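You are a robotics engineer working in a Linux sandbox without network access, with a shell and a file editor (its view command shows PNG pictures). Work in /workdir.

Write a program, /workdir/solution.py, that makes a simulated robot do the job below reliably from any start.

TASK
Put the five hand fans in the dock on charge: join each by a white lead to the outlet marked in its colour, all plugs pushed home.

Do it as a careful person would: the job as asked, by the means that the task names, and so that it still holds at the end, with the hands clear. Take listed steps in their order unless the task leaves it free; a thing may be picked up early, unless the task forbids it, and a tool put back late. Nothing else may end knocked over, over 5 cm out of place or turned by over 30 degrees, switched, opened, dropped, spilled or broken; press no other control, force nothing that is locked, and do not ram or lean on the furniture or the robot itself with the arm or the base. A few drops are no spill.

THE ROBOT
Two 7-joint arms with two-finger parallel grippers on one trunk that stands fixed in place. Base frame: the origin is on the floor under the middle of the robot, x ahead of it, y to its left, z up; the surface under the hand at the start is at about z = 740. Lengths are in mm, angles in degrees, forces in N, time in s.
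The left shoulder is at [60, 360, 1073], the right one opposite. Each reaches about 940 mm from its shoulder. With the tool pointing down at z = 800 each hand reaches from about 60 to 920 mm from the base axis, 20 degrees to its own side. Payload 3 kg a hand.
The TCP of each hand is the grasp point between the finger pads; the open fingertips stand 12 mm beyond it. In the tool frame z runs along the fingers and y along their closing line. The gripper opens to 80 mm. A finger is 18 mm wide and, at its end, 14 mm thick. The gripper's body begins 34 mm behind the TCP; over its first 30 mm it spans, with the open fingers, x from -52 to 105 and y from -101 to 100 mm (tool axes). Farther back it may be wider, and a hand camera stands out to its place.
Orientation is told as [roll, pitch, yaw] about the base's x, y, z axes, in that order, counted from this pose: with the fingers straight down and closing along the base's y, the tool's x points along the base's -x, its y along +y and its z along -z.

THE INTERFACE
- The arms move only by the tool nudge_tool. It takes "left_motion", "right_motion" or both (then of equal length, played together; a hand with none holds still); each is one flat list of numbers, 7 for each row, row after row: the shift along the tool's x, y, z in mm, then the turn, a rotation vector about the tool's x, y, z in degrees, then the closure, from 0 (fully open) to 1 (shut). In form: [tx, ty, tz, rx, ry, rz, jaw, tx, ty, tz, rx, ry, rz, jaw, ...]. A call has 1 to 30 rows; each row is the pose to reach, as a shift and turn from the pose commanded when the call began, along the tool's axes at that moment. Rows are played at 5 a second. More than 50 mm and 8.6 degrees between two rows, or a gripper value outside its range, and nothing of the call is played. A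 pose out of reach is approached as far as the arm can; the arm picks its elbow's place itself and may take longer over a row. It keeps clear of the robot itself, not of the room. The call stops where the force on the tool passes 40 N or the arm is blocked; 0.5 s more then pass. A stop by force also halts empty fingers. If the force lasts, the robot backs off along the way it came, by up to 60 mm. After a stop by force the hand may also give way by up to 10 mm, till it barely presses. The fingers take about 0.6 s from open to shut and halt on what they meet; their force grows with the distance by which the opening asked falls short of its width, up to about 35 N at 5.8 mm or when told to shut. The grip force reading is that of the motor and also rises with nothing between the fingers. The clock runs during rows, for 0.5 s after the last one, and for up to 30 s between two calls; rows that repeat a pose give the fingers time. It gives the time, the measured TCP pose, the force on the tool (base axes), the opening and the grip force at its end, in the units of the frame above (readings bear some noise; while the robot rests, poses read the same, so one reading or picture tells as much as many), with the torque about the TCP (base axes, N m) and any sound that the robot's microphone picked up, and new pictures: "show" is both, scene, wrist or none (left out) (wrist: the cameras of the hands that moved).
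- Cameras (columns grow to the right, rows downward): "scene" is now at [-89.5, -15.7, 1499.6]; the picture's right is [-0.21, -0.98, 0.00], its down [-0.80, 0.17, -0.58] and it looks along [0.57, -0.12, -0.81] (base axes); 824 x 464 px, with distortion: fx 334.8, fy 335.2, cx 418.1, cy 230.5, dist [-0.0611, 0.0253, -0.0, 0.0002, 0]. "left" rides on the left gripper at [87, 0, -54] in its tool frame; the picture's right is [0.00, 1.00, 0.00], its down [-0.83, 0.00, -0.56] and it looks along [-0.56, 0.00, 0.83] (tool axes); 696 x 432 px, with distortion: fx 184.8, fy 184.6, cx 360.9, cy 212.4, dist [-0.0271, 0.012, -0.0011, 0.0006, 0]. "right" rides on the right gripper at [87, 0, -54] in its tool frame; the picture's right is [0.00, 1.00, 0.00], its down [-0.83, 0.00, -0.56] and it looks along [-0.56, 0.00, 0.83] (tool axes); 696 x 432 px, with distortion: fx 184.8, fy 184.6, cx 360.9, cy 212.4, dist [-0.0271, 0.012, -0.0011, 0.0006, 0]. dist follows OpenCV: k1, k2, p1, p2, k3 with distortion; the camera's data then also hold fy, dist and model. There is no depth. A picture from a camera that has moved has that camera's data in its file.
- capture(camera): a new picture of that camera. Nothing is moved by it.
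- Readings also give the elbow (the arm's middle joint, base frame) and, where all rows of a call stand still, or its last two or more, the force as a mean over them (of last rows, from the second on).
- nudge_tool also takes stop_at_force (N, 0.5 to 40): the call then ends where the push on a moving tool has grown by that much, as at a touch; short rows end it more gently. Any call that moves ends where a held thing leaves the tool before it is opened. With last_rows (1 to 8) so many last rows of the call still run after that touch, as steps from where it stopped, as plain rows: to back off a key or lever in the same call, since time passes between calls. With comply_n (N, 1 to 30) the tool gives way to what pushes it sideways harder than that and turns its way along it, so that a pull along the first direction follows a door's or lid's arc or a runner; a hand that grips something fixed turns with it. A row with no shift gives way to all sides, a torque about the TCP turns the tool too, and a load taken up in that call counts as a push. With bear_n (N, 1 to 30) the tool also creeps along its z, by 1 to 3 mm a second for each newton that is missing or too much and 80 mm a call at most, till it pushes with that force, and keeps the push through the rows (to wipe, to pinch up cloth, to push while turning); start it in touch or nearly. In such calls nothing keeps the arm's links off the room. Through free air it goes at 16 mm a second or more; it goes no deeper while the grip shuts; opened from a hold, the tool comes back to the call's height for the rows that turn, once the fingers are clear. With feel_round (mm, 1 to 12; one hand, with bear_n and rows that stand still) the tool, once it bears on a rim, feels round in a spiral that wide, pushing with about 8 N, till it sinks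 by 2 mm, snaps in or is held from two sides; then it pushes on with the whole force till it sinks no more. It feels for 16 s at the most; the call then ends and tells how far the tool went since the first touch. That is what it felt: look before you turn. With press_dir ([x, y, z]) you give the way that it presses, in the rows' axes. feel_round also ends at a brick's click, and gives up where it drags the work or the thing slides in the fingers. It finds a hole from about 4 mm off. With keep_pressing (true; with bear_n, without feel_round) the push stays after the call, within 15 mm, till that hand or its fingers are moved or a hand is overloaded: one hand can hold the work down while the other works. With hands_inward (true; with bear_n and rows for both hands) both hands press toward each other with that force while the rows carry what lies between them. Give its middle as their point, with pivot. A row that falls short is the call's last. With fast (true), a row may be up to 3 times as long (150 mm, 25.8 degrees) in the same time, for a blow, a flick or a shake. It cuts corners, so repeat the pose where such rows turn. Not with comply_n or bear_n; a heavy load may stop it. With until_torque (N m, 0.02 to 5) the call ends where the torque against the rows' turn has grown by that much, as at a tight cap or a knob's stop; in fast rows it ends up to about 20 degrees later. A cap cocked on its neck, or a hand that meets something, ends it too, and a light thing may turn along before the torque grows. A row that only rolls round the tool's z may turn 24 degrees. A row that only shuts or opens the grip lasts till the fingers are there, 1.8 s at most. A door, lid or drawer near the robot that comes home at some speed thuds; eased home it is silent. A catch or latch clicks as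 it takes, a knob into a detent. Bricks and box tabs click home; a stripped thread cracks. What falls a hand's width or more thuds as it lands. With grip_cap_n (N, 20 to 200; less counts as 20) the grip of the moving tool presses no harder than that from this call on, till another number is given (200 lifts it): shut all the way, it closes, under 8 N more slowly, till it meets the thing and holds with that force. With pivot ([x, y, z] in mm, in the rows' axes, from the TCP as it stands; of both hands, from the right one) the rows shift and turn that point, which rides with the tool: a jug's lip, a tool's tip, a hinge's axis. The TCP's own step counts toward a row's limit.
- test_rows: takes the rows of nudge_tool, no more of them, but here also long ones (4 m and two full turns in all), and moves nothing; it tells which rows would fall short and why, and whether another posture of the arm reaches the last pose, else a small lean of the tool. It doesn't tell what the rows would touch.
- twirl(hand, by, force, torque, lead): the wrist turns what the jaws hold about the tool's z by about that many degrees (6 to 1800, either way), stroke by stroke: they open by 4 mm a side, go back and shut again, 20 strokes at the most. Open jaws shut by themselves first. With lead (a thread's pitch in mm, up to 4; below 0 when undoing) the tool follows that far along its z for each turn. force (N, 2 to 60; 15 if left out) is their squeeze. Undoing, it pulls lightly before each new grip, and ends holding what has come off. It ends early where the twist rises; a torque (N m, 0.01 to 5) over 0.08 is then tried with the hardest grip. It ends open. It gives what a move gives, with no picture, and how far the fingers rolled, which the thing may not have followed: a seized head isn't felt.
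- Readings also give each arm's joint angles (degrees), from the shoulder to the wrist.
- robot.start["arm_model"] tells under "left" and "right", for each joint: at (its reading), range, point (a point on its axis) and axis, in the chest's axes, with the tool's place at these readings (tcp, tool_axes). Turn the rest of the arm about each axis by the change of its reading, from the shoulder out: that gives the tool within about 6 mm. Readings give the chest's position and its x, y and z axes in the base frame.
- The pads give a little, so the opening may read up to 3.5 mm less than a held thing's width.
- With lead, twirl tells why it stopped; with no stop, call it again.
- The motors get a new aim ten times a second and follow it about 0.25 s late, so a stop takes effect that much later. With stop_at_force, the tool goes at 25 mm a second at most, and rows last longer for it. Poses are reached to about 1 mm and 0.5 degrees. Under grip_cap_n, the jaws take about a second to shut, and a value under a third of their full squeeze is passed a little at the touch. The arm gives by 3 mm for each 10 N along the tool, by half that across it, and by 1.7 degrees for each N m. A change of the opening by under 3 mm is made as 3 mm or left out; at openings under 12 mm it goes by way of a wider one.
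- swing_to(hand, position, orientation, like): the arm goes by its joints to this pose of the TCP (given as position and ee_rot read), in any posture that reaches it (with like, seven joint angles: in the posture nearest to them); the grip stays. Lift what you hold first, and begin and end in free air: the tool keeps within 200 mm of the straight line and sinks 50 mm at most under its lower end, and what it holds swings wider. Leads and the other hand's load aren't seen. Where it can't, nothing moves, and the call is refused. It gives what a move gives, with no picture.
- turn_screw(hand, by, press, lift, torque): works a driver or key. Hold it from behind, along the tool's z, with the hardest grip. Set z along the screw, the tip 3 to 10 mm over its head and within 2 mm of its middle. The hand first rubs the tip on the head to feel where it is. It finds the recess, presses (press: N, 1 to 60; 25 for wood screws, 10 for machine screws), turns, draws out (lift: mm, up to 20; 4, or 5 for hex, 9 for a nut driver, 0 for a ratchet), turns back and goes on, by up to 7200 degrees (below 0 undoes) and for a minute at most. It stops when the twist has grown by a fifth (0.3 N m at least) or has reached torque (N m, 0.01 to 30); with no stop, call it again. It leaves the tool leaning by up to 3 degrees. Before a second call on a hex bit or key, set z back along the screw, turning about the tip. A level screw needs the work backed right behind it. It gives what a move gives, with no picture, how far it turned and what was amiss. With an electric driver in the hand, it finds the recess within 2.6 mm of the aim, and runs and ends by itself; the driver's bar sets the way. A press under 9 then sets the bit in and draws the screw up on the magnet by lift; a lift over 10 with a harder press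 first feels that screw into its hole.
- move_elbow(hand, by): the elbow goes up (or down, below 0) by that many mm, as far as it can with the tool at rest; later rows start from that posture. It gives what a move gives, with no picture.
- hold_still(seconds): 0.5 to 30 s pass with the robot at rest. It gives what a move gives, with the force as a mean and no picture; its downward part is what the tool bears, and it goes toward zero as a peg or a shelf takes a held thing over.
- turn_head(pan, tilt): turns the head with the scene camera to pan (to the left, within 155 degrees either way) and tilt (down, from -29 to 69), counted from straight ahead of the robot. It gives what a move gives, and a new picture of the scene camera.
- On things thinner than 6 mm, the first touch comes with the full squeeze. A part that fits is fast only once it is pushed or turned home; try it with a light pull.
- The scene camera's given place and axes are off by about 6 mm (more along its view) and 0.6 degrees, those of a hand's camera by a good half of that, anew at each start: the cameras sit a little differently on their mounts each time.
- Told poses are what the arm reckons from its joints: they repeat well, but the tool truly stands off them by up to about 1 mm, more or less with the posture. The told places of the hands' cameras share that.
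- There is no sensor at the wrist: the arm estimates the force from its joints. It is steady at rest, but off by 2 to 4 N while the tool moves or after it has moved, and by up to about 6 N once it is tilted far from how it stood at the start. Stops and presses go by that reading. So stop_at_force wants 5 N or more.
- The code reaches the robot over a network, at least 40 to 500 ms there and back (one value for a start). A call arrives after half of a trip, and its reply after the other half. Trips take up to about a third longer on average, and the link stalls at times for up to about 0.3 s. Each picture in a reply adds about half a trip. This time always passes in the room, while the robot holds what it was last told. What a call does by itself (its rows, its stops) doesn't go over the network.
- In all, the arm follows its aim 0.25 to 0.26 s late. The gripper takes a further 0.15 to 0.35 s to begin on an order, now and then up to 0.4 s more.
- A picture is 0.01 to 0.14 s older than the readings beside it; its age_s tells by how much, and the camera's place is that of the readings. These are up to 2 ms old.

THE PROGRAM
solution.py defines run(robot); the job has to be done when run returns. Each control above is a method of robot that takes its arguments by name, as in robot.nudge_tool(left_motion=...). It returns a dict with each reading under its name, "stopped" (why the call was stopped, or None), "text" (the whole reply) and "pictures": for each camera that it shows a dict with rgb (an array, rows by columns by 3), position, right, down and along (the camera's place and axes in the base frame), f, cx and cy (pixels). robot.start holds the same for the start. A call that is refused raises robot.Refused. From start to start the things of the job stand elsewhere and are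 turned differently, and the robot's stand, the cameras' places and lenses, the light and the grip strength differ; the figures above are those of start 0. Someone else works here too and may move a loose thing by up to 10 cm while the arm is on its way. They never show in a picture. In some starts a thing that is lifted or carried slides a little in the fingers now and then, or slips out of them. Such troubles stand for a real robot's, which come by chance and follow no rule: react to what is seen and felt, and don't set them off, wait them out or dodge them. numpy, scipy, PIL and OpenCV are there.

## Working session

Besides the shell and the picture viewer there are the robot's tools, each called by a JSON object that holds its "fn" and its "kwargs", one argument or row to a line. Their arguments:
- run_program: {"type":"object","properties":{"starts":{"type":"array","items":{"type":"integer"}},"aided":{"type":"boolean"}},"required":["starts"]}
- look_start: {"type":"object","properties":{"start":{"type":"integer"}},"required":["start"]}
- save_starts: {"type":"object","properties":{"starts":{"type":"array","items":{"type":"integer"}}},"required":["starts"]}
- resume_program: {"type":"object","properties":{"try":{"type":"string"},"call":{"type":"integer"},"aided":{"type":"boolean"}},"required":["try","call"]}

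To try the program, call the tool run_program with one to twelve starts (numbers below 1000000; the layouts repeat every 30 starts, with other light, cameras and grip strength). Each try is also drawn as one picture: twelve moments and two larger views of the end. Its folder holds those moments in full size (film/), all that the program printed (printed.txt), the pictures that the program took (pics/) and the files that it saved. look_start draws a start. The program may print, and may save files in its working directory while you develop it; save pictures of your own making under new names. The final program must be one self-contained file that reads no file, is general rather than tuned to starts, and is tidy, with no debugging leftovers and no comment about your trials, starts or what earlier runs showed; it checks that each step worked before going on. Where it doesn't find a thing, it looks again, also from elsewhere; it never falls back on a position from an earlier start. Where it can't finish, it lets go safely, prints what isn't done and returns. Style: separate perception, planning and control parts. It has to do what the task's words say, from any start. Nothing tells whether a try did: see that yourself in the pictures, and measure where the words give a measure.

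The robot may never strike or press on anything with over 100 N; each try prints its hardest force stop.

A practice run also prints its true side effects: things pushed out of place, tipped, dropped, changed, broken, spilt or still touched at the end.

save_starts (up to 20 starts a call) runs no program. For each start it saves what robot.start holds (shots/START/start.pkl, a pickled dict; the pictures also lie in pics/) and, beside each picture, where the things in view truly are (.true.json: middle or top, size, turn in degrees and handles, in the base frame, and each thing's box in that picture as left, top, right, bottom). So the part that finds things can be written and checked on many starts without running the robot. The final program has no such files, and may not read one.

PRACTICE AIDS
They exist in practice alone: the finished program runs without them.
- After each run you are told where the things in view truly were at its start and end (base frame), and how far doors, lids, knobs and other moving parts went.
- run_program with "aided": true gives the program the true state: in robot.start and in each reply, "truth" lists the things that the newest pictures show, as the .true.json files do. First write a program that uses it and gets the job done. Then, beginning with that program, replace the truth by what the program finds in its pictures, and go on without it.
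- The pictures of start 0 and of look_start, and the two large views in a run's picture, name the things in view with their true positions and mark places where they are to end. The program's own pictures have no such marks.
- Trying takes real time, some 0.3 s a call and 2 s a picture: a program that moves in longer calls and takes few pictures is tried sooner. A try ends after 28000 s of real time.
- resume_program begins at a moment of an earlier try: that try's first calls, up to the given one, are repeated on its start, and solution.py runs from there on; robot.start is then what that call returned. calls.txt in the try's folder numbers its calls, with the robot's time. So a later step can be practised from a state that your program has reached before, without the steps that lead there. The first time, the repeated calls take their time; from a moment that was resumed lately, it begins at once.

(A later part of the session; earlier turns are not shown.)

```bash
cd /workdir; cat src/d_plug.py src/e_table.py
```

```text
# ============================================================================
# Perception: plugs
# ============================================================================

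@dataclass(eq=False)
class Plug:
    shape: PlugShape
    pose: Pose
    score: float = 0.0

    @property
    def axis(self):
        return self.pose.R[:, 0]

    @property
    def roll(self):
        """0 when it lies flat, 90 when it stands on its edge."""
        return np.degrees(np.arctan2(abs(self.pose.R[2, 1]), abs(self.pose.R[2, 2])))

    @property
    def pitch(self):
        return np.degrees(np.arcsin(self.axis[2]))

    @property
    def lowest(self):
        return self.pose.apply(np.vstack(self.shape.parts))[:, 2].min()

    @property
    def tail(self):
        return self.pose.p - self.axis * self.shape.length / 2

    def spine(self, n=9):
        return self.pose.p + np.outer(np.linspace(-0.5, 0.5, n) * self.shape.length, self.axis)


def silhouette(view, shape, pose):
    """Points of the plug's outline in this picture (plug frame), their outward normals there, and their parts."""
    pixels = view.project(pose.apply(np.array(shape.parts)))
    rings = [cv2.convexHull(p.astype(np.float32), returnPoints=False)[:, 0] for p in pixels]
    borders = []
    for p, ring in zip(pixels, rings):
        edges = np.roll(p[ring], -1, 0) - p[ring]
        lengths = np.linalg.norm(edges, axis=1) + 1e-9
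        borders.append((p[ring], edges[:, ::-1] * (1, -1) / lengths[:, None], lengths))
    result = []
    for part, (ring, (corners, normals, lengths)) in enumerate(zip(rings, borders)):
        ends = np.cumsum(lengths)
        along = (np.arange(24) + 0.5) * ends[-1] / 24 if part != 1 else (np.arange(56) + 0.5) * ends[-1] / 56
        edge = np.searchsorted(ends, along)
        share = ((ends[edge] - along) / lengths[edge])[:, None]
        a, b = ring[edge], np.roll(ring, -1)[edge]
        points = shape.parts[part][a] * share + shape.parts[part][b] * (1 - share)
        places = pixels[part][a] * share + pixels[part][b] * (1 - share)
        keep = points[:, 0] > 0.5 - shape.length / 2
        if part == 0:       # the metal's flanks mirror the surroundings; only the face toward the camera counts
            keep &= points[:, 1:] @ unit(pose.local(view.camera.p))[1:] > -1.0
        for other, (corners_, normals_, _) in enumerate(borders):
            if other != part:
                keep &= (places @ normals_.T - (corners_ * normals_).sum(1)).max(1) > 0.7
        result.append((points[keep], normals[edge][keep], np.full(keep.sum(), part)))
    return [np.concatenate(column) for column in zip(*result)]


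def find_edges(view, pixels, normals, reach, either_way=False):
    """Along each normal, the offset of the step from light to dark, and its height."""
    steps = np.arange(-reach - 1, reach + 1.01, 0.5)
    grid = (pixels[:, None] + normals[:, None] * steps[:, None]).astype(np.float32)
    profile = cv2.remap(view.whiteness, grid, None, cv2.INTER_LINEAR)
    visible = cv2.remap(view.clear, grid[:, len(steps) // 2, None], None, cv2.INTER_LINEAR)[:, 0] > 0.99
    drop = profile[:, :-4] - profile[:, 4:]
    drop = np.abs(drop) if either_way else drop
    steps = steps[2:-2]
    i = np.clip(np.argmax(drop * np.exp(-0.5 * (steps / reach) ** 2), axis=1), 1, len(steps) - 2)
    a, b, c = (drop[np.arange(len(i)), i + k] for k in (-1, 0, 1))
    return steps[i] + np.clip(0.25 * (a - c) / np.minimum(a - 2 * b + c, -1e-6), -0.5, 0.5), b, visible


EDGE_BIAS = 0.35     # pixels by which blur makes a white thing look larger


def fit_plug(views, shape, pose, prior, reaches=(4, 3, 2, 2, 1.5), either_way=False):
    """Move a plug till its outline lies on the edges in all pictures; prior(pose) gives further residuals."""
    probes = np.eye(6) * 0.1
    score = 0.0
    for reach in reaches:
        moved = [pose] + [pose.nudged(d) for d in probes]
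        rest = np.array([prior(m) for m in moved])
        rows, wanted, marks = [(rest[1:] - rest[0]).T / 0.1], [-rest[0]], []
        for view in views:
            points, normals, parts = silhouette(view, shape, pose)
            pixels = view.project(np.array([m.apply(points) for m in moved]))
            offset, height, visible = find_edges(view, pixels[0], normals, reach, either_way)
            offset -= EDGE_BIAS
            quality = np.clip(height / (0.25 if either_way else 0.6), 0, 1) * visible
            weight = quality * np.where(parts == 1, 1.0, 0.6) / np.sqrt(1 + (offset / (0.35 * reach)) ** 2) / 1.2
            rows.append(((pixels[1:] - pixels[0]) * normals).sum(2).T / 0.1 * weight[:, None])
            wanted.append(offset * weight)
            marks.append(np.column_stack([quality * np.exp(-0.5 * (offset / 0.7) ** 2), parts])[visible])
        marks = np.vstack(marks)
        if len(marks) < 25:
            return Plug(shape, pose, 0.0)
        score = sum(share * marks[marks[:, 1] == part, 0].sum() / max((marks[:, 1] == part).sum(), 3)
                    for part, share in enumerate((0.2, 0.6, 0.2)))
        a, b = np.vstack(rows), np.concatenate(wanted)
        pose = pose.nudged(np.linalg.solve(a.T @ a + np.diag([0.1, 0.1, 0.1, 0.002, 0.005, 0.005]), a.T @ b))
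    return Plug(shape, pose, score)


def rate_filling(views, plug):
    """Lower a plug's score by the share of its body that doesn't look light."""
    (length, width, thickness), start = plug.shape.body, plug.shape.sleeve[0] - plug.shape.length / 2
    inside = plug.pose.apply([(start + x, y * (width / 2 - 1.5), z * (thickness / 2 - 1.8))
                              for x in np.linspace(2, length - 2, 6) for y in (-1, 0, 1) for z in (-1, 1)])
    around = plug.pose.p + 24 * np.array([direction(a) for a in range(0, 360, 15)])
    light = []
    for view in views:
        levels = view.sample(inside, view.whiteness)[view.sees(inside)]
        if len(levels):
            ground = np.percentile(view.sample(around, view.whiteness), 25)
            light.append(levels > 0.5 * (ground + np.percentile(levels, 75)))
    plug.score *= np.concatenate(light).mean() ** 2 if light else 0.0
    return plug


def resting_on(shape, height, firmness=1.0):
    """Prior for a plug that lies about level, flat or on edge, with its lowest point about at this height."""
    def prior(pose):
        lowest = pose.p[2] + (shape.parts[1] @ pose.R[2]).min()
        return firmness * vec((lowest - height) / 1.2, pose.R[2, 0] / 0.1, pose.R[2, 1] * pose.R[2, 2] / 0.2)
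    return prior


def lying(shape, place, yaw, height, on_edge=False):
    return Pose(vec(place[0], place[1], height + shape.body[1 if on_edge else 2] / 2),
                turn(0, 0, yaw) @ turn(90 * on_edge, 0, 0))


def best_views(views, place, count=3):
    """The pictures that show this place best: near, from above, and not hidden by the hand."""
    around = place + box_corners((-14, -14, 0), (14, 14, 0))
    def cost(view):
        ray = view.camera.p - place
        return np.linalg.norm(ray) ** 2 / max(ray[2], 1.0) + 400 * (1 - view.sees(around).mean())
    ranked = sorted((v for v in views if v.sees(around).any()), key=cost)
    return [v for v in ranked[:count] if cost(v) < 2.2 * cost(ranked[0])]


def identify_plug(views, place, yaw, height, shapes=(LARGE, SMALL)):
    """The plug that best explains the pictures near this place, pointing along yaw or against it."""
    views = best_views(views, vec(place[0], place[1], height))
    if not views:
        return None
    tries = [fit_plug(views, shape, lying(shape, place, yaw + flip, height, on_edge), resting_on(shape, height, 3),
                      (5, 4, 3, 2))
             for shape in shapes for flip in (0, 180) for on_edge in (False, True)]
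    tries = sorted((rate_filling(views, t) for t in tries), key=lambda plug: -plug.score)[:2]
    tries = [fit_plug(views, t.shape, t.pose, resting_on(t.shape, height), (2, 2, 1.5, 1.5)) for t in tries]
    return max((rate_filling(views, t) for t in tries), key=lambda plug: plug.score)


def plug_in_fingers(view, expected):
    """The held plug as the hand's own camera shows it, near the pose that is expected."""
    def prior(pose):
        offset = expected.pose.local(pose.p)
        return np.concatenate([offset / (20, 1.5, 0.4), rotvec_of(expected.pose.R.T @ pose.R) / (0.5, 1.5, 4)])
    tries = [fit_plug([view], expected.shape, expected.pose.nudged(vec(shift, 0, 0, 0, 0, 0)), prior,
                      (3, 2, 1.5, 1.5), either_way=True) for shift in (0, -3, 3, -6, 6, -9, 9)]
    return max(tries, key=lambda plug: plug.score - 0.005 * np.linalg.norm(plug.pose.p - expected.pose.p))


# ============================================================================
# Perception: the leads on the table
# ============================================================================

STEPS = np.array([(3, 0), (3, 1), (2, 1), (2, 2), (1, 2), (1, 3)])
STEPS = np.vstack([STEPS @ np.linalg.matrix_power([[0, 1], [-1, 0]], k) for k in range(4)])
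STEP_ANGLES = np.degrees(np.arctan2(STEPS[:, 1], STEPS[:, 0]))


def oriented(profile, angle, radius):
    """A filter kernel from a profile(along, across), in cells."""
    x, y = np.mgrid[-radius:radius + 1, -radius:radius + 1]
    c, s, _ = direction(angle)
    return profile(c * x + s * y, c * y - s * x).astype(np.float32)


def cord_profile(along, across):
    kernel = (1 - (across / 1.3) ** 2) * np.exp(-0.5 * (across / 1.3) ** 2 - 0.5 * (along / 2.0) ** 2)
    return np.where(kernel > 0, kernel / kernel[kernel > 0].sum(), -kernel / kernel[kernel < 0].sum())


def plug_profile(along, across):
    body = (abs(along) < 6.5) & (abs(across) < 2.3)
    flanks = (abs(along) < 9) & (abs(across) > 5.5) & (abs(across) < 7.5)
    beyond = (abs(along) > 11.5) & (abs(along) < 14) & (abs(across) > 1.5) & (abs(across) < 5)
    return body / body.sum() - 0.35 * flanks / flanks.sum() - 0.35 * beyond / beyond.sum()


class Survey:
    """What some pictures from above show on the table: white cells, the run of cords, and the plugs."""
    CELL = 2.0
    XS, YS = np.arange(-280.0, 300.0, CELL), np.arange(-640.0, 640.0, CELL)

    def __init__(self, views, dock):
        self.views, self.dock = views, dock
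        grid = plane_grid(dock.frame, self.XS, self.YS, CORD_RADIUS + 1 - HUB_HEIGHT)
        self.cost = np.full(grid.shape[:2], np.inf)
        self.white = np.zeros(grid.shape[:2], np.float32)
        self.colour = np.zeros(grid.shape, np.float32)
        self.ridge = np.zeros((len(STEPS) // 2,) + grid.shape[:2], np.float32)
        seeds = []
        for view in views:
            seeds += self._add(view, grid)
        self.known = np.isfinite(self.cost)
        self.plugs = self._identify(seeds)

    def _add(self, view, grid):
        usable = view.clear.copy()
        for box in DOCK_BOXES:
            corners = self.dock.frame.apply(box_corners(*box))
            rim = (corners[:, None, None] + (corners - corners[:, None])[:, :, None]
                   * np.linspace(0, 1, 12)[:, None]).reshape(-1, 3)
            rim = rim[view.camera.local(rim)[:, 2] > 0.25 * np.linalg.norm(rim - view.camera.p, axis=1)]
            if len(rim) > 2:
                cv2.fillConvexPoly(usable, cv2.convexHull(view.project(rim).astype(np.int32)), 0)
        ray = view.camera.p - grid
        slant = np.linalg.norm(ray, axis=2) / ray[..., 2]
        valid = (view.sample(grid, usable) > 0.99) & (slant < 2.2)
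        level = np.where(valid, view.sample(grid, view.whiteness), 9).astype(np.float32)
        ground = cv2.morphologyEx(level, cv2.MORPH_OPEN, np.ones((21, 21), np.uint8))
        white = np.clip((level - ground - 0.25) / 0.5, 0, 1) * valid
        inside = cv2.distanceTransform(valid.astype(np.uint8), cv2.DIST_L2, 3)
        cost = np.where(valid, slant ** 2 * ray[..., 2] + 60 * np.maximum(5 - inside, 0), np.inf)
        better = cost < self.cost
        self.cost[better], self.white[better] = cost[better], white[better]
        self.colour[better] = view.sample(grid)[better]
        for k, ridge in enumerate(self.ridge):
            ridge[better] = cv2.filter2D(white, -1, oriented(cord_profile, STEP_ANGLES[k], 5))[better]
        angles = np.arange(0, 180, 15)
        match = np.array([cv2.filter2D(white, -1, oriented(plug_profile, a, 15)) for a in angles])
        top = match.max(0)
        cells = np.argwhere((top > 0.62) & (top == ndimage.maximum_filter(top, 9)))
        return [(cost[i, j], i, j, angles[np.argmax(match[:, i, j])]) for i, j in cells]

    def _identify(self, seeds):
        found, tried = [], []
        for cost, i, j, angle in sorted(seeds):
            place = self.place((i, j))
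            settled = any(p.score > 0.6 and np.linalg.norm(p.spine(7)[1:-1] - place, axis=1).min() < 11 for p in found)
            if settled or cost > 1.6 * self.cost[i, j] or any(np.linalg.norm(place - t) < 3 for t in tried):
                continue
            tried.append(place)
            plug = identify_plug(self.views, place, self.dock.yaw + angle, self.dock.table)
            if plug and plug.score > 0.42:
                found.append(plug)
        plugs = []
        for plug in sorted(found, key=lambda p: -p.score):
            if all(np.linalg.norm(plug.spine(7)[2:-2, None] - p.spine(7)[1:-1], axis=2).min() > 7 for p in plugs):
                plugs.append(plug)
        return plugs

    def place(self, cells):
        cells = np.asarray(cells)
        return self.dock.frame.apply(np.stack([self.XS[cells[..., 0]], self.YS[cells[..., 1]],
                                               np.full(cells.shape[:-1], CORD_RADIUS - HUB_HEIGHT)], -1))

    def cell(self, points):
        local = self.dock.frame.local(points)
        return tuple(np.clip(np.rint((local[..., k] - axis[0]) / self.CELL), 0, len(axis) - 1).astype(int)
                     for k, axis in enumerate((self.XS, self.YS)))

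    def front_edge(self):
        """The table's near edge, as x in the dock's frame."""
        shades = np.log(self.colour + 20)
        bare = self.known & (self.white < 0.1)
        rows = [i for i, x in enumerate(self.XS) if x < -90 and bare[i].sum() > 60]
        profile = np.array([np.median(shades[i][bare[i]], axis=0) for i in rows])
        return self.XS[rows[2 + int(np.argmax(np.linalg.norm(profile[4:] - profile[:-4], axis=1)))]]

    @cached_property
    def _network(self):
        """A graph of (cell, heading) in which steps along a cord are cheap and bends and gaps are dear."""
        passable = cv2.dilate((self.white > 0.4).astype(np.uint8), np.ones((5, 5), np.uint8))
        passable[:4] = passable[-4:] = passable[:, :4] = passable[:, -4:] = 0
        cells = np.argwhere(passable)
        number = np.full(passable.shape, -1)
        number[tuple(cells.T)] = np.arange(len(cells))
        sources, targets, costs, n = [], [], [], len(STEPS)
        for k, step in enumerate(STEPS):
            start = np.flatnonzero(number[tuple((cells + step).T)] >= 0)
            trail = [tuple((cells[start] + np.rint(step * share).astype(int)).T) for share in (0.5, 1.0)]
            lack = np.mean([1 - np.clip(self.ridge[k % (n // 2)][t] / 0.6, 0, 1) for t in trail], axis=0)
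            gap = np.mean([1 - self.white[t] for t in trail], axis=0)
            cost = np.linalg.norm(step) * self.CELL * (0.1 + lack ** 2 + 4 * gap ** 2)
            for bend in range(-2, 3):
                sources.append(start * n + (k + bend) % n)
                targets.append(number[trail[1]] * n + k)
                costs.append(cost + 0.8 * bend ** 2 + 0.5 * (abs(bend) > 1))
        graph = sparse.csr_matrix((np.concatenate(costs), (np.concatenate(sources), np.concatenate(targets))),
                                  shape=(len(cells) * n,) * 2)
        return cells, graph

    def _nodes(self, plug, sign):
        cells, _ = self._network
        near = np.flatnonzero(np.linalg.norm((self.place(cells) - plug.tail)[:, :2], axis=1) < 3.5)
        ways = np.flatnonzero(abs(wrap(STEP_ANGLES + self.dock.yaw - heading(sign * plug.axis))) < 25)
        return (near[:, None] * len(STEPS) + ways).ravel()

    def trace(self, plug, others):
        """For each other plug, (doubt, points) of the best run of cord from this plug to it."""
        cells, graph = self._network
        sources = self._nodes(plug, -1)
        runs = [(np.inf, None)] * len(others)
        if len(sources):
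            cost, before, _ = dijkstra(graph, indices=sources, min_only=True, return_predecessors=True, limit=400)
            for k, other in enumerate(others):
                ends = self._nodes(other, 1)
                if len(ends) and np.isfinite(cost[ends].min()):
                    path = [ends[np.argmin(cost[ends])]]
                    while before[path[-1]] >= 0:
                        path.append(before[path[-1]])
                    points = self.place(cells[np.array(path[::-1]) // len(STEPS)])
                    length = np.linalg.norm(np.diff(points, axis=0), axis=1).sum()
                    runs[k] = (cost[path[0]] - 0.1 * length + 0.5 * abs(length - CORD_LENGTH), points)
        return runs


@dataclass(eq=False)
class Lead:
    """A lead's plugs, as far as they lie on the table, and the run of its cord where it could be followed."""
    small: Plug = None
    large: Plug = None
    cord: np.ndarray = None
    doubt: float = 0.0

    def plug(self, shape):
        return self.small if shape is SMALL else self.large

    @property
    def plugs(self):
        return [plug for plug in (self.small, self.large) if plug]


def apart(a, b):
    return np.linalg.norm(a.pose.p - b.pose.p) + 0.2 * abs(wrap(heading(a.axis) - heading(b.axis)))


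def pair_plugs(survey, earlier):
    """Group the plugs into leads: by the run of the cords, by lying side by side, and by the earlier grouping."""
    smalls, larges = ([p for p in survey.plugs if p.shape is shape] for shape in (SMALL, LARGE))
    runs = [survey.trace(small, larges) for small in smalls]
    lone = 60.0
    cost = np.full((len(smalls) + len(larges),) * 2, lone)
    cost[len(smalls):, len(larges):] = 0
    for (i, small), (j, large) in itertools.product(enumerate(smalls), enumerate(larges)):
        hints = [0.3 * (min(apart(small, old.small), 100) + min(apart(large, old.large), 100))
                 for old in earlier if old.small and old.large]
        beside = small.pose.local(large.pose.p)
        hints.append(5 + 2 * np.hypot(beside[0], abs(beside[1]) - 38) + 60 * np.linalg.norm(small.axis - large.axis))
        cost[i, j] = 0.7 * min(runs[i][j][0], 130) + min(60, *hints) + 40 * (1.4 - small.score - large.score)
    leads = []
    for i, j in zip(*linear_sum_assignment(cost)):
        lead = Lead(smalls[i] if i < len(smalls) else None, larges[j] if j < len(larges) else None, doubt=cost[i, j])
        if lead.small and lead.large and runs[i][j][0] < 100:
            lead.cord = runs[i][j][1]
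        if lead.plugs:
            leads.append(lead)
    return leads
```

```bash
cd /workdir; cat src/f_plan.py src/g_ctl.py
```

```text
# ============================================================================
# Planning
# ============================================================================

# A plug is taken with the hand leaning back over its cord, and put in with the hand leaning forward.
GRASP_TILT = -48.0
GRASP_BACK = {LARGE: 6.0, SMALL: 7.0}      # how far behind the plug's middle the TCP goes
FINGER_GAP = 5.0                           # beside the plug, on either side
TRAVEL_HEIGHT = 140.0                      # of the TCP over the table
TETHER_REACH = 290.0                       # how far from one plugged end the other may be laid down


@dataclass
class Station:
    """A pose of the TCP. The yaw isn't wrapped, so it tells which way round the wrist goes."""
    p: np.ndarray
    yaw: float = 0.0
    tilt: float = 0.0

    @property
    def pose(self):
        return Pose(self.p, tool_axes(self.yaw, self.tilt))

    def shifted(self, shift):
        return Station(self.p + shift, self.yaw, self.tilt)

    def at_height(self, z):
        return Station(vec(self.p[0], self.p[1], z), self.yaw, self.tilt)

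    def toward(self, other, share):
        return Station(*(a + (b - a) * share for a, b in zip((self.p, self.yaw, self.tilt),
                                                             (other.p, other.yaw, other.tilt))))


def camera_station(place, yaw=0.0, tilt=CAMERA_DOWN_TILT):
    return Station(place - tool_axes(yaw, tilt) @ CAMERA_IN_TOOL, yaw, tilt)


def wrist_yaw(hand, yaw):
    """The equal yaw that lies in this wrist's range."""
    return SIDE[hand] * ((SIDE[hand] * yaw + 215) % 360 - 215)


def fingertip_depth(tilt):
    """How far the fingers' lowest edge lies below the TCP."""
    return 12 * np.cos(np.radians(tilt)) + 9 * abs(np.sin(np.radians(tilt)))


def hand_points(width):
    """Points on the underside of the hand, with the fingers' way from open to shut on a thing this wide."""
    gap = width / 2 + FINGER_GAP
    fingers = [(x, side * y, z) for side in (1, -1) for z, half, inner, outer in
               ((12, 9, -0.5, 14.5), (8, 9, -0.5, 15), (2, 9, 0, 15), (-4, 9, 0, 16), (-10, 10, 2, 22),
                (-16, 11, 4, 27), (-25, 12, 5, 31))
               for x in np.linspace(-half, half, 5) for y in np.linspace(gap + inner, gap + outer, 6)]
    body = [(x, y, z) for y in np.linspace(-106, 106, 28)
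            for x, z in ((0, -32), (-23, -32), (23, -32), (-32, -42), (32, -42), (-34, -62), (34, -62))]
    block = [(x, y, z) for y in np.linspace(-27, 27, 9) for x, z in ((-42, -43), (-52, -43), (-52, -52), (-53, -65),
                                                                     (-54, -80), (-47, -110), (-47, -135))]
    camera = [(x, y, z) for y in (-18, 0, 18) for x, z in ((55, -52), (74, -50), (91, -44), (110, -66))]
    return np.array(fingers + body + block + camera, float)


class Relief:
    """Heights over the table of all that is in the hand's way when it goes for one plug."""

    def __init__(self, survey, plug, seated, cord=None):
        self.survey, self.table = survey, survey.dock.table
        self.heights = np.where(survey.white > 0.6, 2 * CORD_RADIUS, -np.inf).astype(np.float32)
        if cord is not None:
            self._stroke(cord, 11, -np.inf)
        self._stroke([plug.tail - 6 * plug.axis, plug.pose.p + 17 * plug.axis], plug.shape.body[1] + 9, -np.inf)
        for other in survey.plugs:
            if np.linalg.norm(other.pose.p - plug.pose.p) > 8:
                top = 2 * other.pose.p[2] - other.lowest - self.table
                self._stroke(other.spine(7)[1:-1], other.shape.body[1] - 2, top + 2)
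        x, y = np.meshgrid(survey.XS, survey.YS, indexing="ij")
        boxes = DOCK_BOXES + [(p - (12, 14, 0), p + (12, 14, 50)) for p in map(survey.dock.frame.local, seated)]
        for low, high in boxes:
            inside = (x > low[0] - 3) & (x < high[0] + 3) & (y > low[1] - 3) & (y < high[1] + 3)
            self.heights[inside] = np.maximum(self.heights[inside], high[2] + HUB_HEIGHT + 3)

    def _stroke(self, points, width, height):
        mask = np.zeros(self.heights.shape, np.uint8)
        line = np.column_stack(self.survey.cell(np.array(points))[::-1]).astype(np.int32)
        cv2.polylines(mask, [line], False, 1, int(round(width / Survey.CELL)))
        self.heights[mask > 0] = height

    def blockage(self, points):
        """Per set of points: (how many touch cords alone, how deep the deepest lies in something taller)."""
        heights = self.heights[self.survey.cell(points)]
        depth = heights - (points[..., 2] - self.table)
        tall = heights > 2 * CORD_RADIUS
        return ((depth > 0) & ~tall).sum(-1), np.where(tall, np.maximum(depth, 0), 0).max(-1)


def leaning_grasp(hand, plug, table):
    """The grasp from which a plug that lies flat can be put in."""
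    place = plug.pose.p - GRASP_BACK[plug.shape] * direction(heading(plug.axis))
    return Station(vec(place[0], place[1], table + fingertip_depth(GRASP_TILT)),
                   wrist_yaw(hand, heading(plug.axis) + 180), GRASP_TILT)


def lies_flat(plug, table):
    return plug.roll < 18 and abs(plug.pitch) < 6 and plug.pose.p[2] - table < plug.shape.body[2] / 2 + 2.2


def can_lean_on(hand, plug, relief):
    """Whether the leaning grasp has room, and a wrist angle from which the holes can be reached."""
    station = leaning_grasp(hand, plug, relief.table)
    cords, depth = relief.blockage(station.pose.apply(hand_points(plug.shape.body[1])))
    return lies_flat(plug, relief.table) and cords < 3 and depth == 0 and -130 < SIDE[hand] * station.yaw < 125


def seen_width(plug):
    return plug.shape.body[1 if plug.roll < 50 else 2]


def upright_grasps(hand, plug, relief):
    """Grasps from straight above, by which a plug can be carried to a better place: (cost, station), best first."""
    points, options = hand_points(seen_width(plug)), []
    for along, rise, flip, lean in itertools.product((0, -5, 5, -10, 10), (1.0, 4.3), (180, 0), (0, -15, 15)):
        place = plug.pose.p + along * plug.axis
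        height = max(relief.table, place[2] - plug.shape.body[2] / 2 - 2) + rise + fingertip_depth(lean)
        station = Station(vec(place[0], place[1], height), wrist_yaw(hand, heading(plug.axis) + flip), lean)
        cords, depth = relief.blockage(station.pose.apply(points))
        options.append((min(cords, 12) + 6 * min(depth, 12) + 2 * depth + 0.15 * abs(along) + 1.2 * (rise - 1)
                        + 0.2 * abs(lean) + 0.03 * abs(SIDE[hand] * station.yaw + 20), station))
    return sorted(options, key=lambda option: option[0])


def resting_places(hand, plug, relief, edge, anchor, tether=None):
    """Poses, best first, in which a plug could be laid on bare table with room for the leaning grasp.

    anchor is where its cord comes from; tether is the hole that holds its other end, if one does."""
    dock, shape = relief.survey.dock, plug.shape
    spots = plane_grid(dock.frame, np.arange(edge + 38, 60, 12.0), np.arange(-420, 421, 15.0), -HUB_HEIGHT)
    spots = spots.reshape(-1, 3)
    spots = spots[relief.survey.known[relief.survey.cell(spots)] & (SIDE[hand] * spots[:, 1] > -190)]
    if tether is not None:
        spots = spots[np.linalg.norm(spots - tether, axis=1) < TETHER_REACH]
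    bed = plane_grid(Pose(vec(0, 0, 0.5), np.eye(3)), np.arange(-36, 35, 3.5), np.arange(-35, 36, 3.5)).reshape(-1, 3)
    hull, options = hand_points(shape.body[1] + 12), []
    for yaw in SIDE[hand] * np.arange(-90, 91, 15):
        model = Plug(shape, lying(shape, (0, 0), yaw + 180, 0))
        points = np.vstack([bed @ model.pose.R.T, leaning_grasp(hand, model, 0).pose.apply(hull),
                            Station(vec(0, 0, 13), yaw).pose.apply(hull)])
        points = points[points[:, 2] < 95]
        cords, depth = relief.blockage(spots[:, None] + points)
        trailing = anchor - (spots - 25 * model.axis)
        kink = abs(wrap(np.degrees(np.arctan2(trailing[:, 1], trailing[:, 0])) - yaw))
        shoulder = np.linalg.norm((spots - 130 * model.axis - (60, 360 * SIDE[hand], 0))[:, :2], axis=1)
        cost = (4 * np.minimum(cords, 10) + 0.5 * cords + 60 * (depth > 0) + 5 * depth
                + 0.12 * np.linalg.norm(spots - plug.pose.p, axis=1) + 0.1 * abs(wrap(yaw + 180 - heading(plug.axis)))
                + 0.25 * np.maximum(kink - 45, 0) + 0.04 * abs(yaw)
                + 0.5 * np.maximum(shoulder - 630, 0) + 0.5 * np.maximum(300 - shoulder, 0))
        options += [(cost[i], lying(shape, spots[i], yaw + 180, relief.table)) for i in np.argsort(cost)[:3]]
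    return [pose for _, pose in sorted(options, key=lambda option: option[0])]


def insertion_station(hole, held, dock, height, tilt=None):
    """The station at which the held plug (given in tool axes) stands upright with its tip this high over a hole."""
    if tilt is None:
        tilt = 90 - np.degrees(np.arctan2(held.axis[2], held.axis[0]))
    tip = held.pose.p + held.axis * held.shape.length / 2
    return Station(hole + height * UP - tool_axes(dock.yaw, tilt) @ tip, dock.yaw, tilt)


def next_fan(fans, dock):
    """Middle fans first, and none whose large plug would stand where the camera must go for a later one."""
    def blocks(fan):
        outlet = ROW[dock.outlet_of_fan[fan]] * OUTLET_PITCH
        return any(abs(outlet - ROW[other] * FAN_PITCH) < 30 for other in fans if other != fan)
    return min(fans, key=lambda fan: (blocks(fan), abs(ROW[fan]), fan))


def lead_for(fan, fans, leads, dock):
    """The lead that falls to this fan when all are shared out by nearness."""
    cost = np.array([[(1.5 if other == fan else 1.0) * (np.mean([np.linalg.norm(plug.pose.p - dock.sockets[other])
                      for plug in lead.plugs]) + 0.5 * lead.doubt + 80 * (len(lead.plugs) < 2)) ** 2
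                      for lead in leads] for other in fans])
    cost[fans.index(fan)] -= 1e7
    return leads[dict(zip(*linear_sum_assignment(cost)))[fans.index(fan)]]


# ============================================================================
# Control
# ============================================================================

class Setback(Exception):
    """A step didn't work out; the job looks again and goes on from what it finds."""


class Arm:
    """One arm with its gripper and camera."""

    def __init__(self, robot, hand):
        self.robot, self.hand, self.side = robot, hand, SIDE[hand]
        self.reply = robot.start
        self.mount = np.zeros(6)
        self.dock = None
        self.sounds = []
        self.opening = min(self.width, FULL_OPENING)
        self.station = Station(np.zeros(3))
        self._adopt_pose()

    @property
    def pose(self):
        angles = Rotation.from_euler("xyz", self.reply[self.hand + "_ee_rot"], degrees=True)
        return Pose(vec(*self.reply[self.hand + "_position"]), angles.as_matrix() @ TOOL_DOWN)

    @property
    def width(self):
        return self.reply[self.hand + "_grip_width"]

    @property
    def force(self):
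        return vec(*self.reply[self.hand + "_contact_force"])

    def _adopt_pose(self):
        """Count from the measured pose, as the robot does after a stop."""
        self.aim = self.pose
        yaw = self.station.yaw + wrap(heading(self.aim.R[:, 1]) - 90 - self.station.yaw)
        self.station = Station(self.aim.p, yaw, np.degrees(np.arctan2(-self.aim.R[2, 0], -self.aim.R[2, 2])))

    def _note(self, reply):
        self.reply = reply
        for line in reply["text"].splitlines():
            if line.startswith("heard"):
                self.sounds += re.findall(r"snap|pop|thud", line)
        debug_reply(self, reply)  #DBG

    def _path(self, stations, step, angle):
        path, here = [], self.station
        for goal in stations:
            swing = np.hypot(goal.yaw - here.yaw, goal.tilt - here.tilt)
            count = max(1, int(np.ceil(max(np.linalg.norm(goal.p - here.p) / step, swing / angle))))
            path += [here.toward(goal, (k + 1) / count) for k in range(count)]
            here = goal
        return path

    def _rows(self, path):
        closure = 1 - self.opening / FULL_OPENING
        rows = [(*self.aim.local(s.p), *rotvec_of(self.aim.R.T @ s.pose.R), closure) for s in path]
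        return {self.hand + "_motion": [float(value) for row in rows for value in row]}

    def can_follow(self, *stations):
        for step, angle in ((100, 25), (200, 45), (400, 90)):
            path = self._path(stations, step, angle)
            if len(path) <= 30:
                return "fall short" not in self.robot.test_rows(**self._rows(path))["text"]
        return False

    def move(self, *stations, step=40.0, rest=1, **options):
        """Go through these stations. Returns why the move ended early, or None."""
        path = self._path(stations, step, 7.5)
        path += path[-1:] * rest
        for start in range(0, len(path), 20):
            part = path[start:start + 20]
            self._note(self.robot.nudge_tool(**self._rows(part), **options))
            self.station, self.aim = part[-1], part[-1].pose
            short = "out of reach" in self.reply["text"] or np.linalg.norm(self.pose.p - self.aim.p) > 12
            if self.reply["stopped"] or short or "bear_n" in options:
                self._adopt_pose()
                return self.reply["stopped"] or ("out of reach" if short else None)
        return None

    def go(self, *stations, **options):
        """A move that has to get through."""
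        why = self.move(*stations, **options)
        if why:
            raise Setback(f"the {self.hand} arm was stopped: {why}")

    def close_in(self, target, heights, **options):
        """Come down over a target by stages, each making up for what the arm missed sideways in the last."""
        offset = np.zeros(3)
        for height in heights:
            self.go(target.shifted(height * UP + offset), step=14, **options)
            offset = offset + np.clip(0.9 * (target.p - self.pose.p) * (1, 1, 0), -2, 2)
        return target.shifted(offset)

    def grip(self, opening):
        self.opening = opening
        self.move(self.station, rest=2)
        return self.width

    def look(self):
        reply = self.robot.capture(camera=self.hand)
        view = View(reply["pictures"][self.hand], self.mount, self.pose, self.width)
        debug_view(self, reply, view)  #DBG
        return view

    def reset_posture(self):
        """Swing to the posture in the middle of the joints' ranges, where the hand stands."""
        place = self.station.p
        like = [-self.side * heading(place - (60, 360 * self.side, 0)), -20, 0, 145, 0, 58, 0]
        try:
            self._note(self.robot.swing_to(hand=self.hand, position=[float(v) for v in place],
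                                           orientation=[0.0, 0.0, 0.0], like=[float(v) for v in like]))
        except self.robot.Refused:
            return
        self.station = Station(place)
        self._adopt_pose()
```

```bash
cd /workdir; cat src/h_job.py; cat dbg.py
```

```text
# ============================================================================
# The job
# ============================================================================

TABLE_GUESS = 740.0
PARKING = vec(450, 430, 1040)
# (yaw, tilt, the camera's place in the dock's frame) for the left hand; mirrored for the right.
CALIBRATION_VIEWS = [(0, -34, (0, 0, 190)), (0, 10, (-10, 60, 170)), (0, 45, (-110, 0, 125)),
                     (-55, 0, (-50, 85, 160)), (-110, -15, (10, 70, 175))]


class Job:
    def __init__(self, robot):
        self.robot = robot
        self.arms = {hand: Arm(robot, hand) for hand in SIDE}
        self.working = None             # the arm that is over the table
        self.edge = None                # the table's near edge, in the dock's frame
        self.leads = []                 # the loose leads as last seen
        self.seated = set()             # (shape, fan) of each plug that is home

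    # ---- arms

    def park(self, arm):
        spot = Station(PARKING * (1, arm.side, 1))
        arm.move(arm.station.at_height(max(arm.station.p[2], 900)), spot)
        arm.reset_posture()

    def take_over(self, hand):
        arm = self.arms[hand]
        if self.working not in (None, arm):
            self.park(self.working)
        self.working = arm
        return arm

    def route(self, arm, goal):
        """Stations that lead up, over everything, and to the place above goal."""
        height = (arm.dock.table if arm.dock else TABLE_GUESS) + TRAVEL_HEIGHT
        rise = [arm.station.at_height(height)] if arm.station.p[2] < height - 15 else []
        return rise + [goal.at_height(max(goal.p[2], height))]

    def look_from(self, arm, station):
        arm.move(*self.route(arm, station), station)
        return arm.look()

    # ---- the dock

    def find_dock(self):
        best = (None, 0.0)
        for pan, tilt in ((0, 54), (-18, 50), (18, 50), (0, 40)):
            view = View(self.robot.turn_head(pan=pan, tilt=tilt)["pictures"]["scene"])
            best = max(best, locate_dock(view, TABLE_GUESS), key=lambda found: found[1])
            if best[1] > 2.7:
                break
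        return best[0]

    def measure_dock(self, arm, rough):
        for attempt in range(3):
            frame, views = rough.nudged(vec(-15 * attempt, 20 * attempt * arm.side, 0, 0, 0, 0)), []
            for yaw, tilt, place in CALIBRATION_VIEWS:
                place = frame.apply(vec(*place) * (1, arm.side, 1))
                views.append(self.look_from(arm, camera_station(place, heading(frame.R[:, 0]) + yaw * arm.side, tilt)))
                if len(views) == 1:
                    rough, _ = locate_labels(views[0], rough)
                    frame = frame if attempt else rough
            result = calibrate(views, rough)
            if result:
                arm.mount, arm.dock = result
                debug("dock", arm.hand, arm.mount, arm.dock.frame.p, arm.dock.yaw, arm.dock.outlet_of_fan)  #DBG
                return
        raise Setback("the dock could not be measured")

    def hole(self, arm, shape, fan):
        return arm.dock.sockets[fan] if shape is SMALL else arm.dock.outlets[arm.dock.outlet_of_fan[fan]]

    # ---- the table

    def survey_views(self, arm, ys, x=-45.0):
        arm.opening = 0.0
        places = [arm.dock.frame.apply((x, y * arm.side, 200)) for y in ys]
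        if np.linalg.norm(places[-1] - arm.station.p) < np.linalg.norm(places[0] - arm.station.p):
            places.reverse()
        return [self.look_from(arm, camera_station(place, arm.dock.yaw)) for place in places]

    def survey(self, arm, attempt=0):
        shift = 45 * (attempt % 3)
        survey = Survey(self.survey_views(arm, np.array([-150, 0, 150, 310]) + shift, -45 - shift), arm.dock)
        debug_survey(arm, survey)  #DBG
        return survey

    def relief(self, arm, survey, plug, cord=None):
        return Relief(survey, plug, [self.hole(arm, *key) for key in self.seated], cord)

    def look_closely(self, arm, plug, station):
        """The plug as seen from just above a grasp; it has to be about where it was."""
        view = arm.look()
        prior = lambda pose: np.append((pose.p[2] - plug.pose.p[2]) / 0.2, (pose.R[2] - plug.pose.R[2]) / 0.01)
        seen = max((rate_filling([view], fit_plug([view], plug.shape, plug.pose.nudged(vec(shift, 0, 0, 0, 0, 0)), prior))
                    for shift in (0, -3, 3)), key=lambda p: p.score)
        debug_plug("close", view, seen)  #DBG
        if seen.score < 0.55 * plug.score or apart(seen, plug) > 7:
            raise Setback(f"the {plug.shape.name} plug is no longer where it was")
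        return seen

    def descend_on(self, arm, plug, grasp, touch):
        """Look from above a grasp, follow the plug's true place, go down and shut. Returns it in tool axes."""
        arm.opening = seen_width(plug) + 2 * FINGER_GAP
        arm.go(*self.route(arm, grasp), grasp.shifted(42 * UP), step=32)
        seen = self.look_closely(arm, plug, grasp)
        swing = wrap(heading(seen.axis) - heading(plug.axis))
        place = seen.pose.p + turn(0, 0, swing) @ (grasp.p - plug.pose.p)
        grasp = Station(vec(place[0], place[1], grasp.p[2]), grasp.yaw + swing, grasp.tilt)
        grasp = arm.close_in(grasp, (16,))
        arm.move(grasp.shifted(-3.0 * touch * UP), step=3, stop_at_force=6)
        above = arm.pose.p[2] - grasp.p[2]
        debug("down", above, arm.force)  #DBG
        if above > (2.5 if touch else 5):
            raise Setback("the fingers met something above the table")
        if touch:
            seen.pose.p[2] = arm.pose.p[2] - fingertip_depth(grasp.tilt) + plug.shape.body[2] / 2
            seen.pose = Pose(seen.pose.p, turn(0, 0, heading(seen.axis)))
        width = arm.grip(0.0)
        debug("grip", width)  #DBG
        if width < 4 or (touch and abs(width - plug.shape.body[1] + 0.9) > 1.6):
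            raise Setback(f"the fingers didn't shut cleanly on the {plug.shape.name} plug")
        held = arm.pose.inverse() @ seen.pose
        if touch:
            across = vec(0, np.sign(held.R[1, 1]), 0)
            along = unit(held.R[:, 0] * (1, 0, 1))
            held = Pose(held.p * (1, 0, 1), np.column_stack([along, across, np.cross(along, across)]))
        return Plug(plug.shape, held)

    def let_go(self, arm):
        """Open a little and draw the fingers back along themselves."""
        arm.grip(min(arm.width + 9, FULL_OPENING))
        arm.move(arm.station.shifted(-32 * arm.aim.R[:, 2] + 6 * UP), step=12, rest=0)

    def relay(self, arm, plug, relief, anchor, tether):
        """Carry a plug to a bare spot where the leaning grasp has room. Returns where it was laid."""
        places = resting_places(arm.hand, plug, relief, self.edge, anchor, tether)
        for (cost, grasp), place in itertools.product(upright_grasps(arm.hand, plug, relief)[:12:2], places[:8:2]):
            swing = wrap(heading(place.R[:, 0]) - heading(plug.axis))
            spot = place.p + turn(0, 0, swing) @ (grasp.p - plug.pose.p)
            release = Station(spot, grasp.yaw + swing, grasp.tilt).at_height(grasp.p[2] + relief.table - plug.lowest)
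            later = leaning_grasp(arm.hand, Plug(plug.shape, place), relief.table)
            if arm.can_follow(*self.route(arm, grasp), grasp, release, later.shifted(80 * UP), later):
                break
        else:
            raise Setback(f"the {plug.shape.name} plug is out of reach")
        debug("relay", cost, grasp, release)  #DBG
        self.descend_on(arm, plug, grasp, touch=False)
        way = np.linspace(0, 1, 12)
        hull = np.vstack([hand_points(plug.shape.body[1]), box_corners((-28, -9, 0), (28, 9, 14))])
        _, depth = relief.blockage(np.vstack([grasp.toward(release, share).pose.apply(hull) for share in way]))
        lift = (depth + 22) * UP
        arm.go(arm.station.shifted(lift), release.shifted(lift), release.shifted(10 * UP), step=22, rest=0)
        arm.move(release.shifted(-0.5 * UP), step=3, stop_at_force=6)
        self.let_go(arm)
        return Plug(plug.shape, place, plug.score)

    def topple(self, arm, plug, relief):
        """Tip over a plug that stands on its edge, toward the side with more room. Returns about where it falls."""
        across = direction(heading(plug.axis) + 90)
        height = relief.table + 0.55 * plug.shape.body[1] + fingertip_depth(0)
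        options = []
        for sign, flip in itertools.product((1, -1), (0, 180)):
            start = Station(plug.pose.p - 22 * sign * across, wrist_yaw(arm.hand, heading(plug.axis) + flip))
            stroke = [start.at_height(height), start.at_height(height).shifted(16 * sign * across)]
            cords, depth = relief.blockage(np.vstack([s.pose.apply(hand_points(-2 * FINGER_GAP)) for s in stroke]))
            bed = plane_grid(lying(plug.shape, plug.pose.p + 14 * sign * across, heading(plug.axis), relief.table - 4),
                             np.arange(-20, 21, 4), np.arange(-8, 9, 4)).reshape(-1, 3)
            options.append((10 * depth + sum(relief.blockage(bed)) + 0.02 * abs(arm.side * start.yaw + 20), stroke))
        cost, stroke = min(options, key=lambda option: option[0])
        debug("topple", cost)  #DBG
        if cost > 12 or not arm.can_follow(*self.route(arm, stroke[0]), *stroke):
            return None
        arm.opening = 0.0
        arm.go(*self.route(arm, stroke[0]), stroke[0].shifted(20 * UP), step=32)
        arm.go(*stroke, step=4, stop_at_force=8)
        return Plug(plug.shape, plug.pose.shifted(0.6 * (stroke[1].p - stroke[0].p)), plug.score)

    def find_again(self, arm, plug):
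        """Look from two sides for a plug that was just moved. Returns (survey, plug)."""
        offset = arm.dock.frame.local(plug.pose.p)
        survey = Survey(self.survey_views(arm, offset[1] * arm.side + vec(-85, 85), offset[0] + 5), arm.dock)
        debug_survey(arm, survey)  #DBG
        same = [p for p in survey.plugs if p.shape is plug.shape and np.linalg.norm(p.pose.p - plug.pose.p) < 35]
        if not same:
            raise Setback(f"the {plug.shape.name} plug isn't where it was laid")
        return survey, min(same, key=lambda p: apart(p, plug))

    def pick(self, arm, survey, lead, shape, hole, tether):
        """Get one plug of a lead into the leaning grasp, after moving it if need be. Returns it in tool axes."""
        plug, cord = lead.plug(shape), lead.cord
        for _ in range(5):
            relief = self.relief(arm, survey, plug, cord)
            grasp = leaning_grasp(arm.hand, plug, relief.table)
            over = Station(hole + (-10, 0, 25), arm.dock.yaw, 90 + GRASP_TILT)
            if can_lean_on(arm.hand, plug, self.relief(arm, survey, plug)) and arm.can_follow(
                    *self.route(arm, grasp), grasp, grasp.shifted(100 * UP), over.shifted(70 * UP), over):
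                return self.descend_on(arm, plug, grasp, touch=True)
            moved = self.topple(arm, plug, relief) if plug.roll > 50 else None
            if not moved:
                anchor = tether if cord is None else cord[len(cord) // 2]
                moved = self.relay(arm, plug, relief, plug.tail - 150 * plug.axis if anchor is None else anchor, tether)
            setattr(lead, shape.name, moved)
            survey, plug = self.find_again(arm, moved)
            setattr(lead, shape.name, plug)
            cord = None
        raise Setback(f"the {shape.name} plug won't lie so that it can be taken")

    # ---- plugging in

    def check_hold(self, arm, view, held):
        seen = plug_in_fingers(view, Plug(held.shape, arm.pose @ held.pose))
        debug_plug("held", view, seen)  #DBG
        if arm.width < 4:
            raise Setback(f"the {held.shape.name} plug slipped out of the fingers")
        pose = arm.pose.inverse() @ seen.pose
        debug("held change", held.pose.local(pose.p), rotvec_of(held.pose.R.T @ pose.R))  #DBG
        return Plug(held.shape, pose) if seen.score > 0.3 else held

    def check_hole(self, arm, view, shape, hole):
        size, kind = (SOCKET_SIZE, "slot") if shape is SMALL else (RIM_SIZE, "rim")
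        frame = Pose(hole, arm.dock.frame.R)
        match = match_outline(view, frame, np.zeros(3), size, kind, 3.0)
        if match:
            shift = least_squares(lambda d: view.project(frame.apply((*d, 0))) - match[0], np.zeros(2)).x
            debug("hole", shift, match[1])  #DBG
            return frame.apply((0.5 * shift[0], shift[1], 0))
        debug("hole not seen")  #DBG
        return hole

    def plug_in(self, arm, held, hole):
        shape, dock = held.shape, arm.dock
        over = insertion_station(hole, held, dock, 80)
        arm.go(arm.station.shifted(25 * UP), step=10, rest=0)
        arm.go(arm.station.shifted(75 * UP), over, step=28, rest=2)
        view = arm.look()
        held, hole = self.check_hold(arm, view, held), self.check_hole(arm, view, shape, hole)
        tilt = 90 + GRASP_TILT - (2.5 if shape is SMALL else 0)
        mouth = insertion_station(hole, held, dock, 0, tilt)
        forward = dock.frame.R[:, 0]
        for miss in (0, 1.4, -1.4, 2.8, -2.8):
            target = arm.close_in(mouth.shifted(miss * forward), (22, 9, 3) if miss == 0 else (6, 3))
            arm.sounds.clear()
            debug("aim", arm.pose.p - mouth.p)  #DBG
            arm.move(target.shifted(-(shape.tip[0] + 4) * UP), step=1.5, stop_at_force=9)
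            depth = mouth.p[2] - arm.pose.p[2]
            debug("probe", miss, arm.pose.p - mouth.p, arm.force)  #DBG
            if depth > 1.8:
                break
        else:
            raise Setback(f"the {shape.name} plug didn't find its hole")
        for lean in (0, 2, -2):
            here = Station(arm.station.p + lean * forward, mouth.yaw, mouth.tilt)
            arm.move(here.at_height(mouth.p[2] - shape.tip[0] - 8), step=1.5, stop_at_force=max(22 - arm.force[2], 8))
            debug("push", lean, arm.pose.p - mouth.p, arm.force, arm.sounds)  #DBG
            if "snap" in arm.sounds:
                break
        else:
            raise Setback(f"the {shape.name} plug didn't snap home")
        self.let_go(arm)

    # ---- one fan

    def connect(self, fan, fans):
        dock = self.arms["left"].dock
        lead = lead_for(fan, fans, self.leads, dock)
        middle = ROW[fan] * FAN_PITCH or -lead.plugs[0].axis[1]
        arm = self.take_over("left" if middle > 0 else "right")
        survey = self.survey(arm)
        leads = pair_plugs(survey, self.leads)
        lead = min((l for l in leads if l.small), key=lambda l: apart(l.small, lead.small))
        socket, outlet = self.hole(arm, SMALL, fan), self.hole(arm, LARGE, fan)
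        self.plug_in(arm, self.pick(arm, survey, lead, SMALL, socket, None), socket)
        self.seated.add((SMALL, fan))
        survey = self.survey(arm)
        leads = pair_plugs(survey, self.leads)
        lead = min((l for l in leads if l.large), key=lambda l: apart(l.large, lead.large) + 100 * bool(l.small))
        self.leads = [l for l in self.leads if not l.large or apart(l.large, lead.large) > 0 and l.small and
                      min(apart(l.small, p) for p in survey.plugs) < 40 or arm.side * (l.large.pose.p[1] - dock.frame.p[1]) < -150 and l is not lead]
        self.plug_in(arm, self.pick(arm, survey, lead, LARGE, outlet, socket), outlet)
        self.seated.add((LARGE, fan))

    def run(self):
        for arm in self.arms.values():
            self.park(arm)
        rough, views = self.find_dock(), []
        for hand in SIDE:
            arm = self.take_over(hand)
            self.measure_dock(arm, rough)
            views += self.survey_views(arm, (20, 170, 320))
        survey = Survey(views, arm.dock)
        debug_survey(arm, survey)  #DBG
        self.edge = survey.front_edge()
        self.leads = pair_plugs(survey, [])
        fans = list(range(len(ROW)))
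        while fans:
            fan = next_fan(fans, arm.dock)
            debug("FAN", fan)  #DBG
            self.connect(fan, fans)
            fans.remove(fan)
        self.park(self.working)


def run(robot):
    try:  #DBG
        Job(robot).run()  #DBG
    finally:  #DBG
        debug_end(robot)  #DBG
    return  #DBG
    Job(robot).run()

import pickle as _pk, sys as _sys, time as _tm
np.set_printoptions(precision=1,suppress=True,linewidth=200)
_D={'views':[],'surveys':[],'plugs':[],'t':0,'n':0}
_F=open('log.txt','w') if __name__!='sol_dev' else _sys.stdout
def debug(*a):
    print(f"[{_D['t']:.0f}]",*[round(float(x),2) if isinstance(x,(float,np.floating)) else x for x in a],file=_F,flush=True)
def debug_reply(arm,r):
    _D['t']=r['t']
    ex=[l for l in r['text'].split('\n') if not l.startswith(('left_','right_','chest','head','t:','stops so','pictures','left joints','right joints'))]
    if ex: debug('   !',' | '.join(ex)[:150])
def debug_view(arm,r,v):
    p=dict(r['pictures'][arm.hand]); p['rgb']=cv2.imencode('.png',p['rgb'])[1]
    v.no=len(_D['views']); v.truth=r.get('truth'); _D['views'].append(dict(pic=p,hand=arm.hand,tool=(v.tool.p,v.tool.R),opening=v.opening,mount=arm.mount,truth=r.get('truth'),t=_D['t']))
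def _cmp(views,p):
    T=[x for v in views for x in (v.truth or []) if 'plug' in x['name']]
    s=f"{p.shape.name[0]}{p.pose.p.round()} h{heading(p.axis):.0f} r{p.roll:.0f} p{p.pitch:.0f} s{p.score:.2f}"
    if T:
        x=min(T,key=lambda x:np.linalg.norm(x['centre']-p.pose.p)); e=x['centre']-p.pose.p
        s+=f" e{p.pose.local(x['centre'])} tilt{x['tilt']}" if x['name'][0]==p.shape.name[0] and np.linalg.norm(e)<9 else ' FALSE'
    return s
def debug_survey(arm,S):
    d=S.dock; _D['surveys'].append(dict(views=[v.no for v in S.views],dock=(d.frame.p,d.frame.R,d.outlets,d.sockets,d.outlet_of_fan),t=_D['t']))
    odd=[s for p in S.plugs for s in [_cmp(S.views,p)] if 'FALSE' in s or p.score<.6 or not lies_flat(p,d.table)]
    debug('survey',len(_D['surveys'])-1,[v.no for v in S.views],len(S.plugs),'plugs;',' / '.join(odd))
def debug_plug(tag,v,p):
    _D['plugs'].append((tag,v.no,p.shape.name,p.pose.p.copy(),p.pose.R.copy(),p.score)); debug(tag,v.no,_cmp([v],p))
def debug_end(robot):
    _pk.dump(_D,open('dbg.pkl','wb'))
## mid-air two-handed grasp TRIED AND DROPPED (block pushes cord, plug swings, low contrast)
## PLAN (single arm per plug, lead by lead, small plug first)
 calibrate wrist cams on hub labels/rims (multi view); survey from above; pair plugs by orientation-lifted Dijkstra + memory;
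 tilted grasp a=45 if collision-free else RELAY (vertical grasp, lay in clear spot, regrasp); topple on-edge plugs with finger sweep; pivot on hub wall for 3 middle fans (a>=57);
 measure in hand; insert (direct, then feel_round, wiggle), 'snap' = ok, push on to ~20 N; watch 'pop'. Middle lead first (hand body hits hub plugs). lib1.py = two-arm motion helper (Two, ori)
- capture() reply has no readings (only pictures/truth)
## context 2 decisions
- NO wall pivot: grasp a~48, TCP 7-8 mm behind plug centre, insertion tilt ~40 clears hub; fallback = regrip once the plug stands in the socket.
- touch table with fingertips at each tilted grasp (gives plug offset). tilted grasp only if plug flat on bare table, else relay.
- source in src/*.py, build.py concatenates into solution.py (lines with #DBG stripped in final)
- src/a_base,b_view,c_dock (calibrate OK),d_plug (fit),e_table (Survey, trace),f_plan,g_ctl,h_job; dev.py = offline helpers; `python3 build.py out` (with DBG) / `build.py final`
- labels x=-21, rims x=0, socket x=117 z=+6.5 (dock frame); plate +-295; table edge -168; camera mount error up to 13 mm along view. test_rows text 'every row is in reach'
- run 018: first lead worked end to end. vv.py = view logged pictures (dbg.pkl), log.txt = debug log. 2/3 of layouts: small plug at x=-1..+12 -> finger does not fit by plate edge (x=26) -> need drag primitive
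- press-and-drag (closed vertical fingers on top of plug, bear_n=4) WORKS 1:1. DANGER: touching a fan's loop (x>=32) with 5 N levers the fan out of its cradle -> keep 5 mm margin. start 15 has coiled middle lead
```

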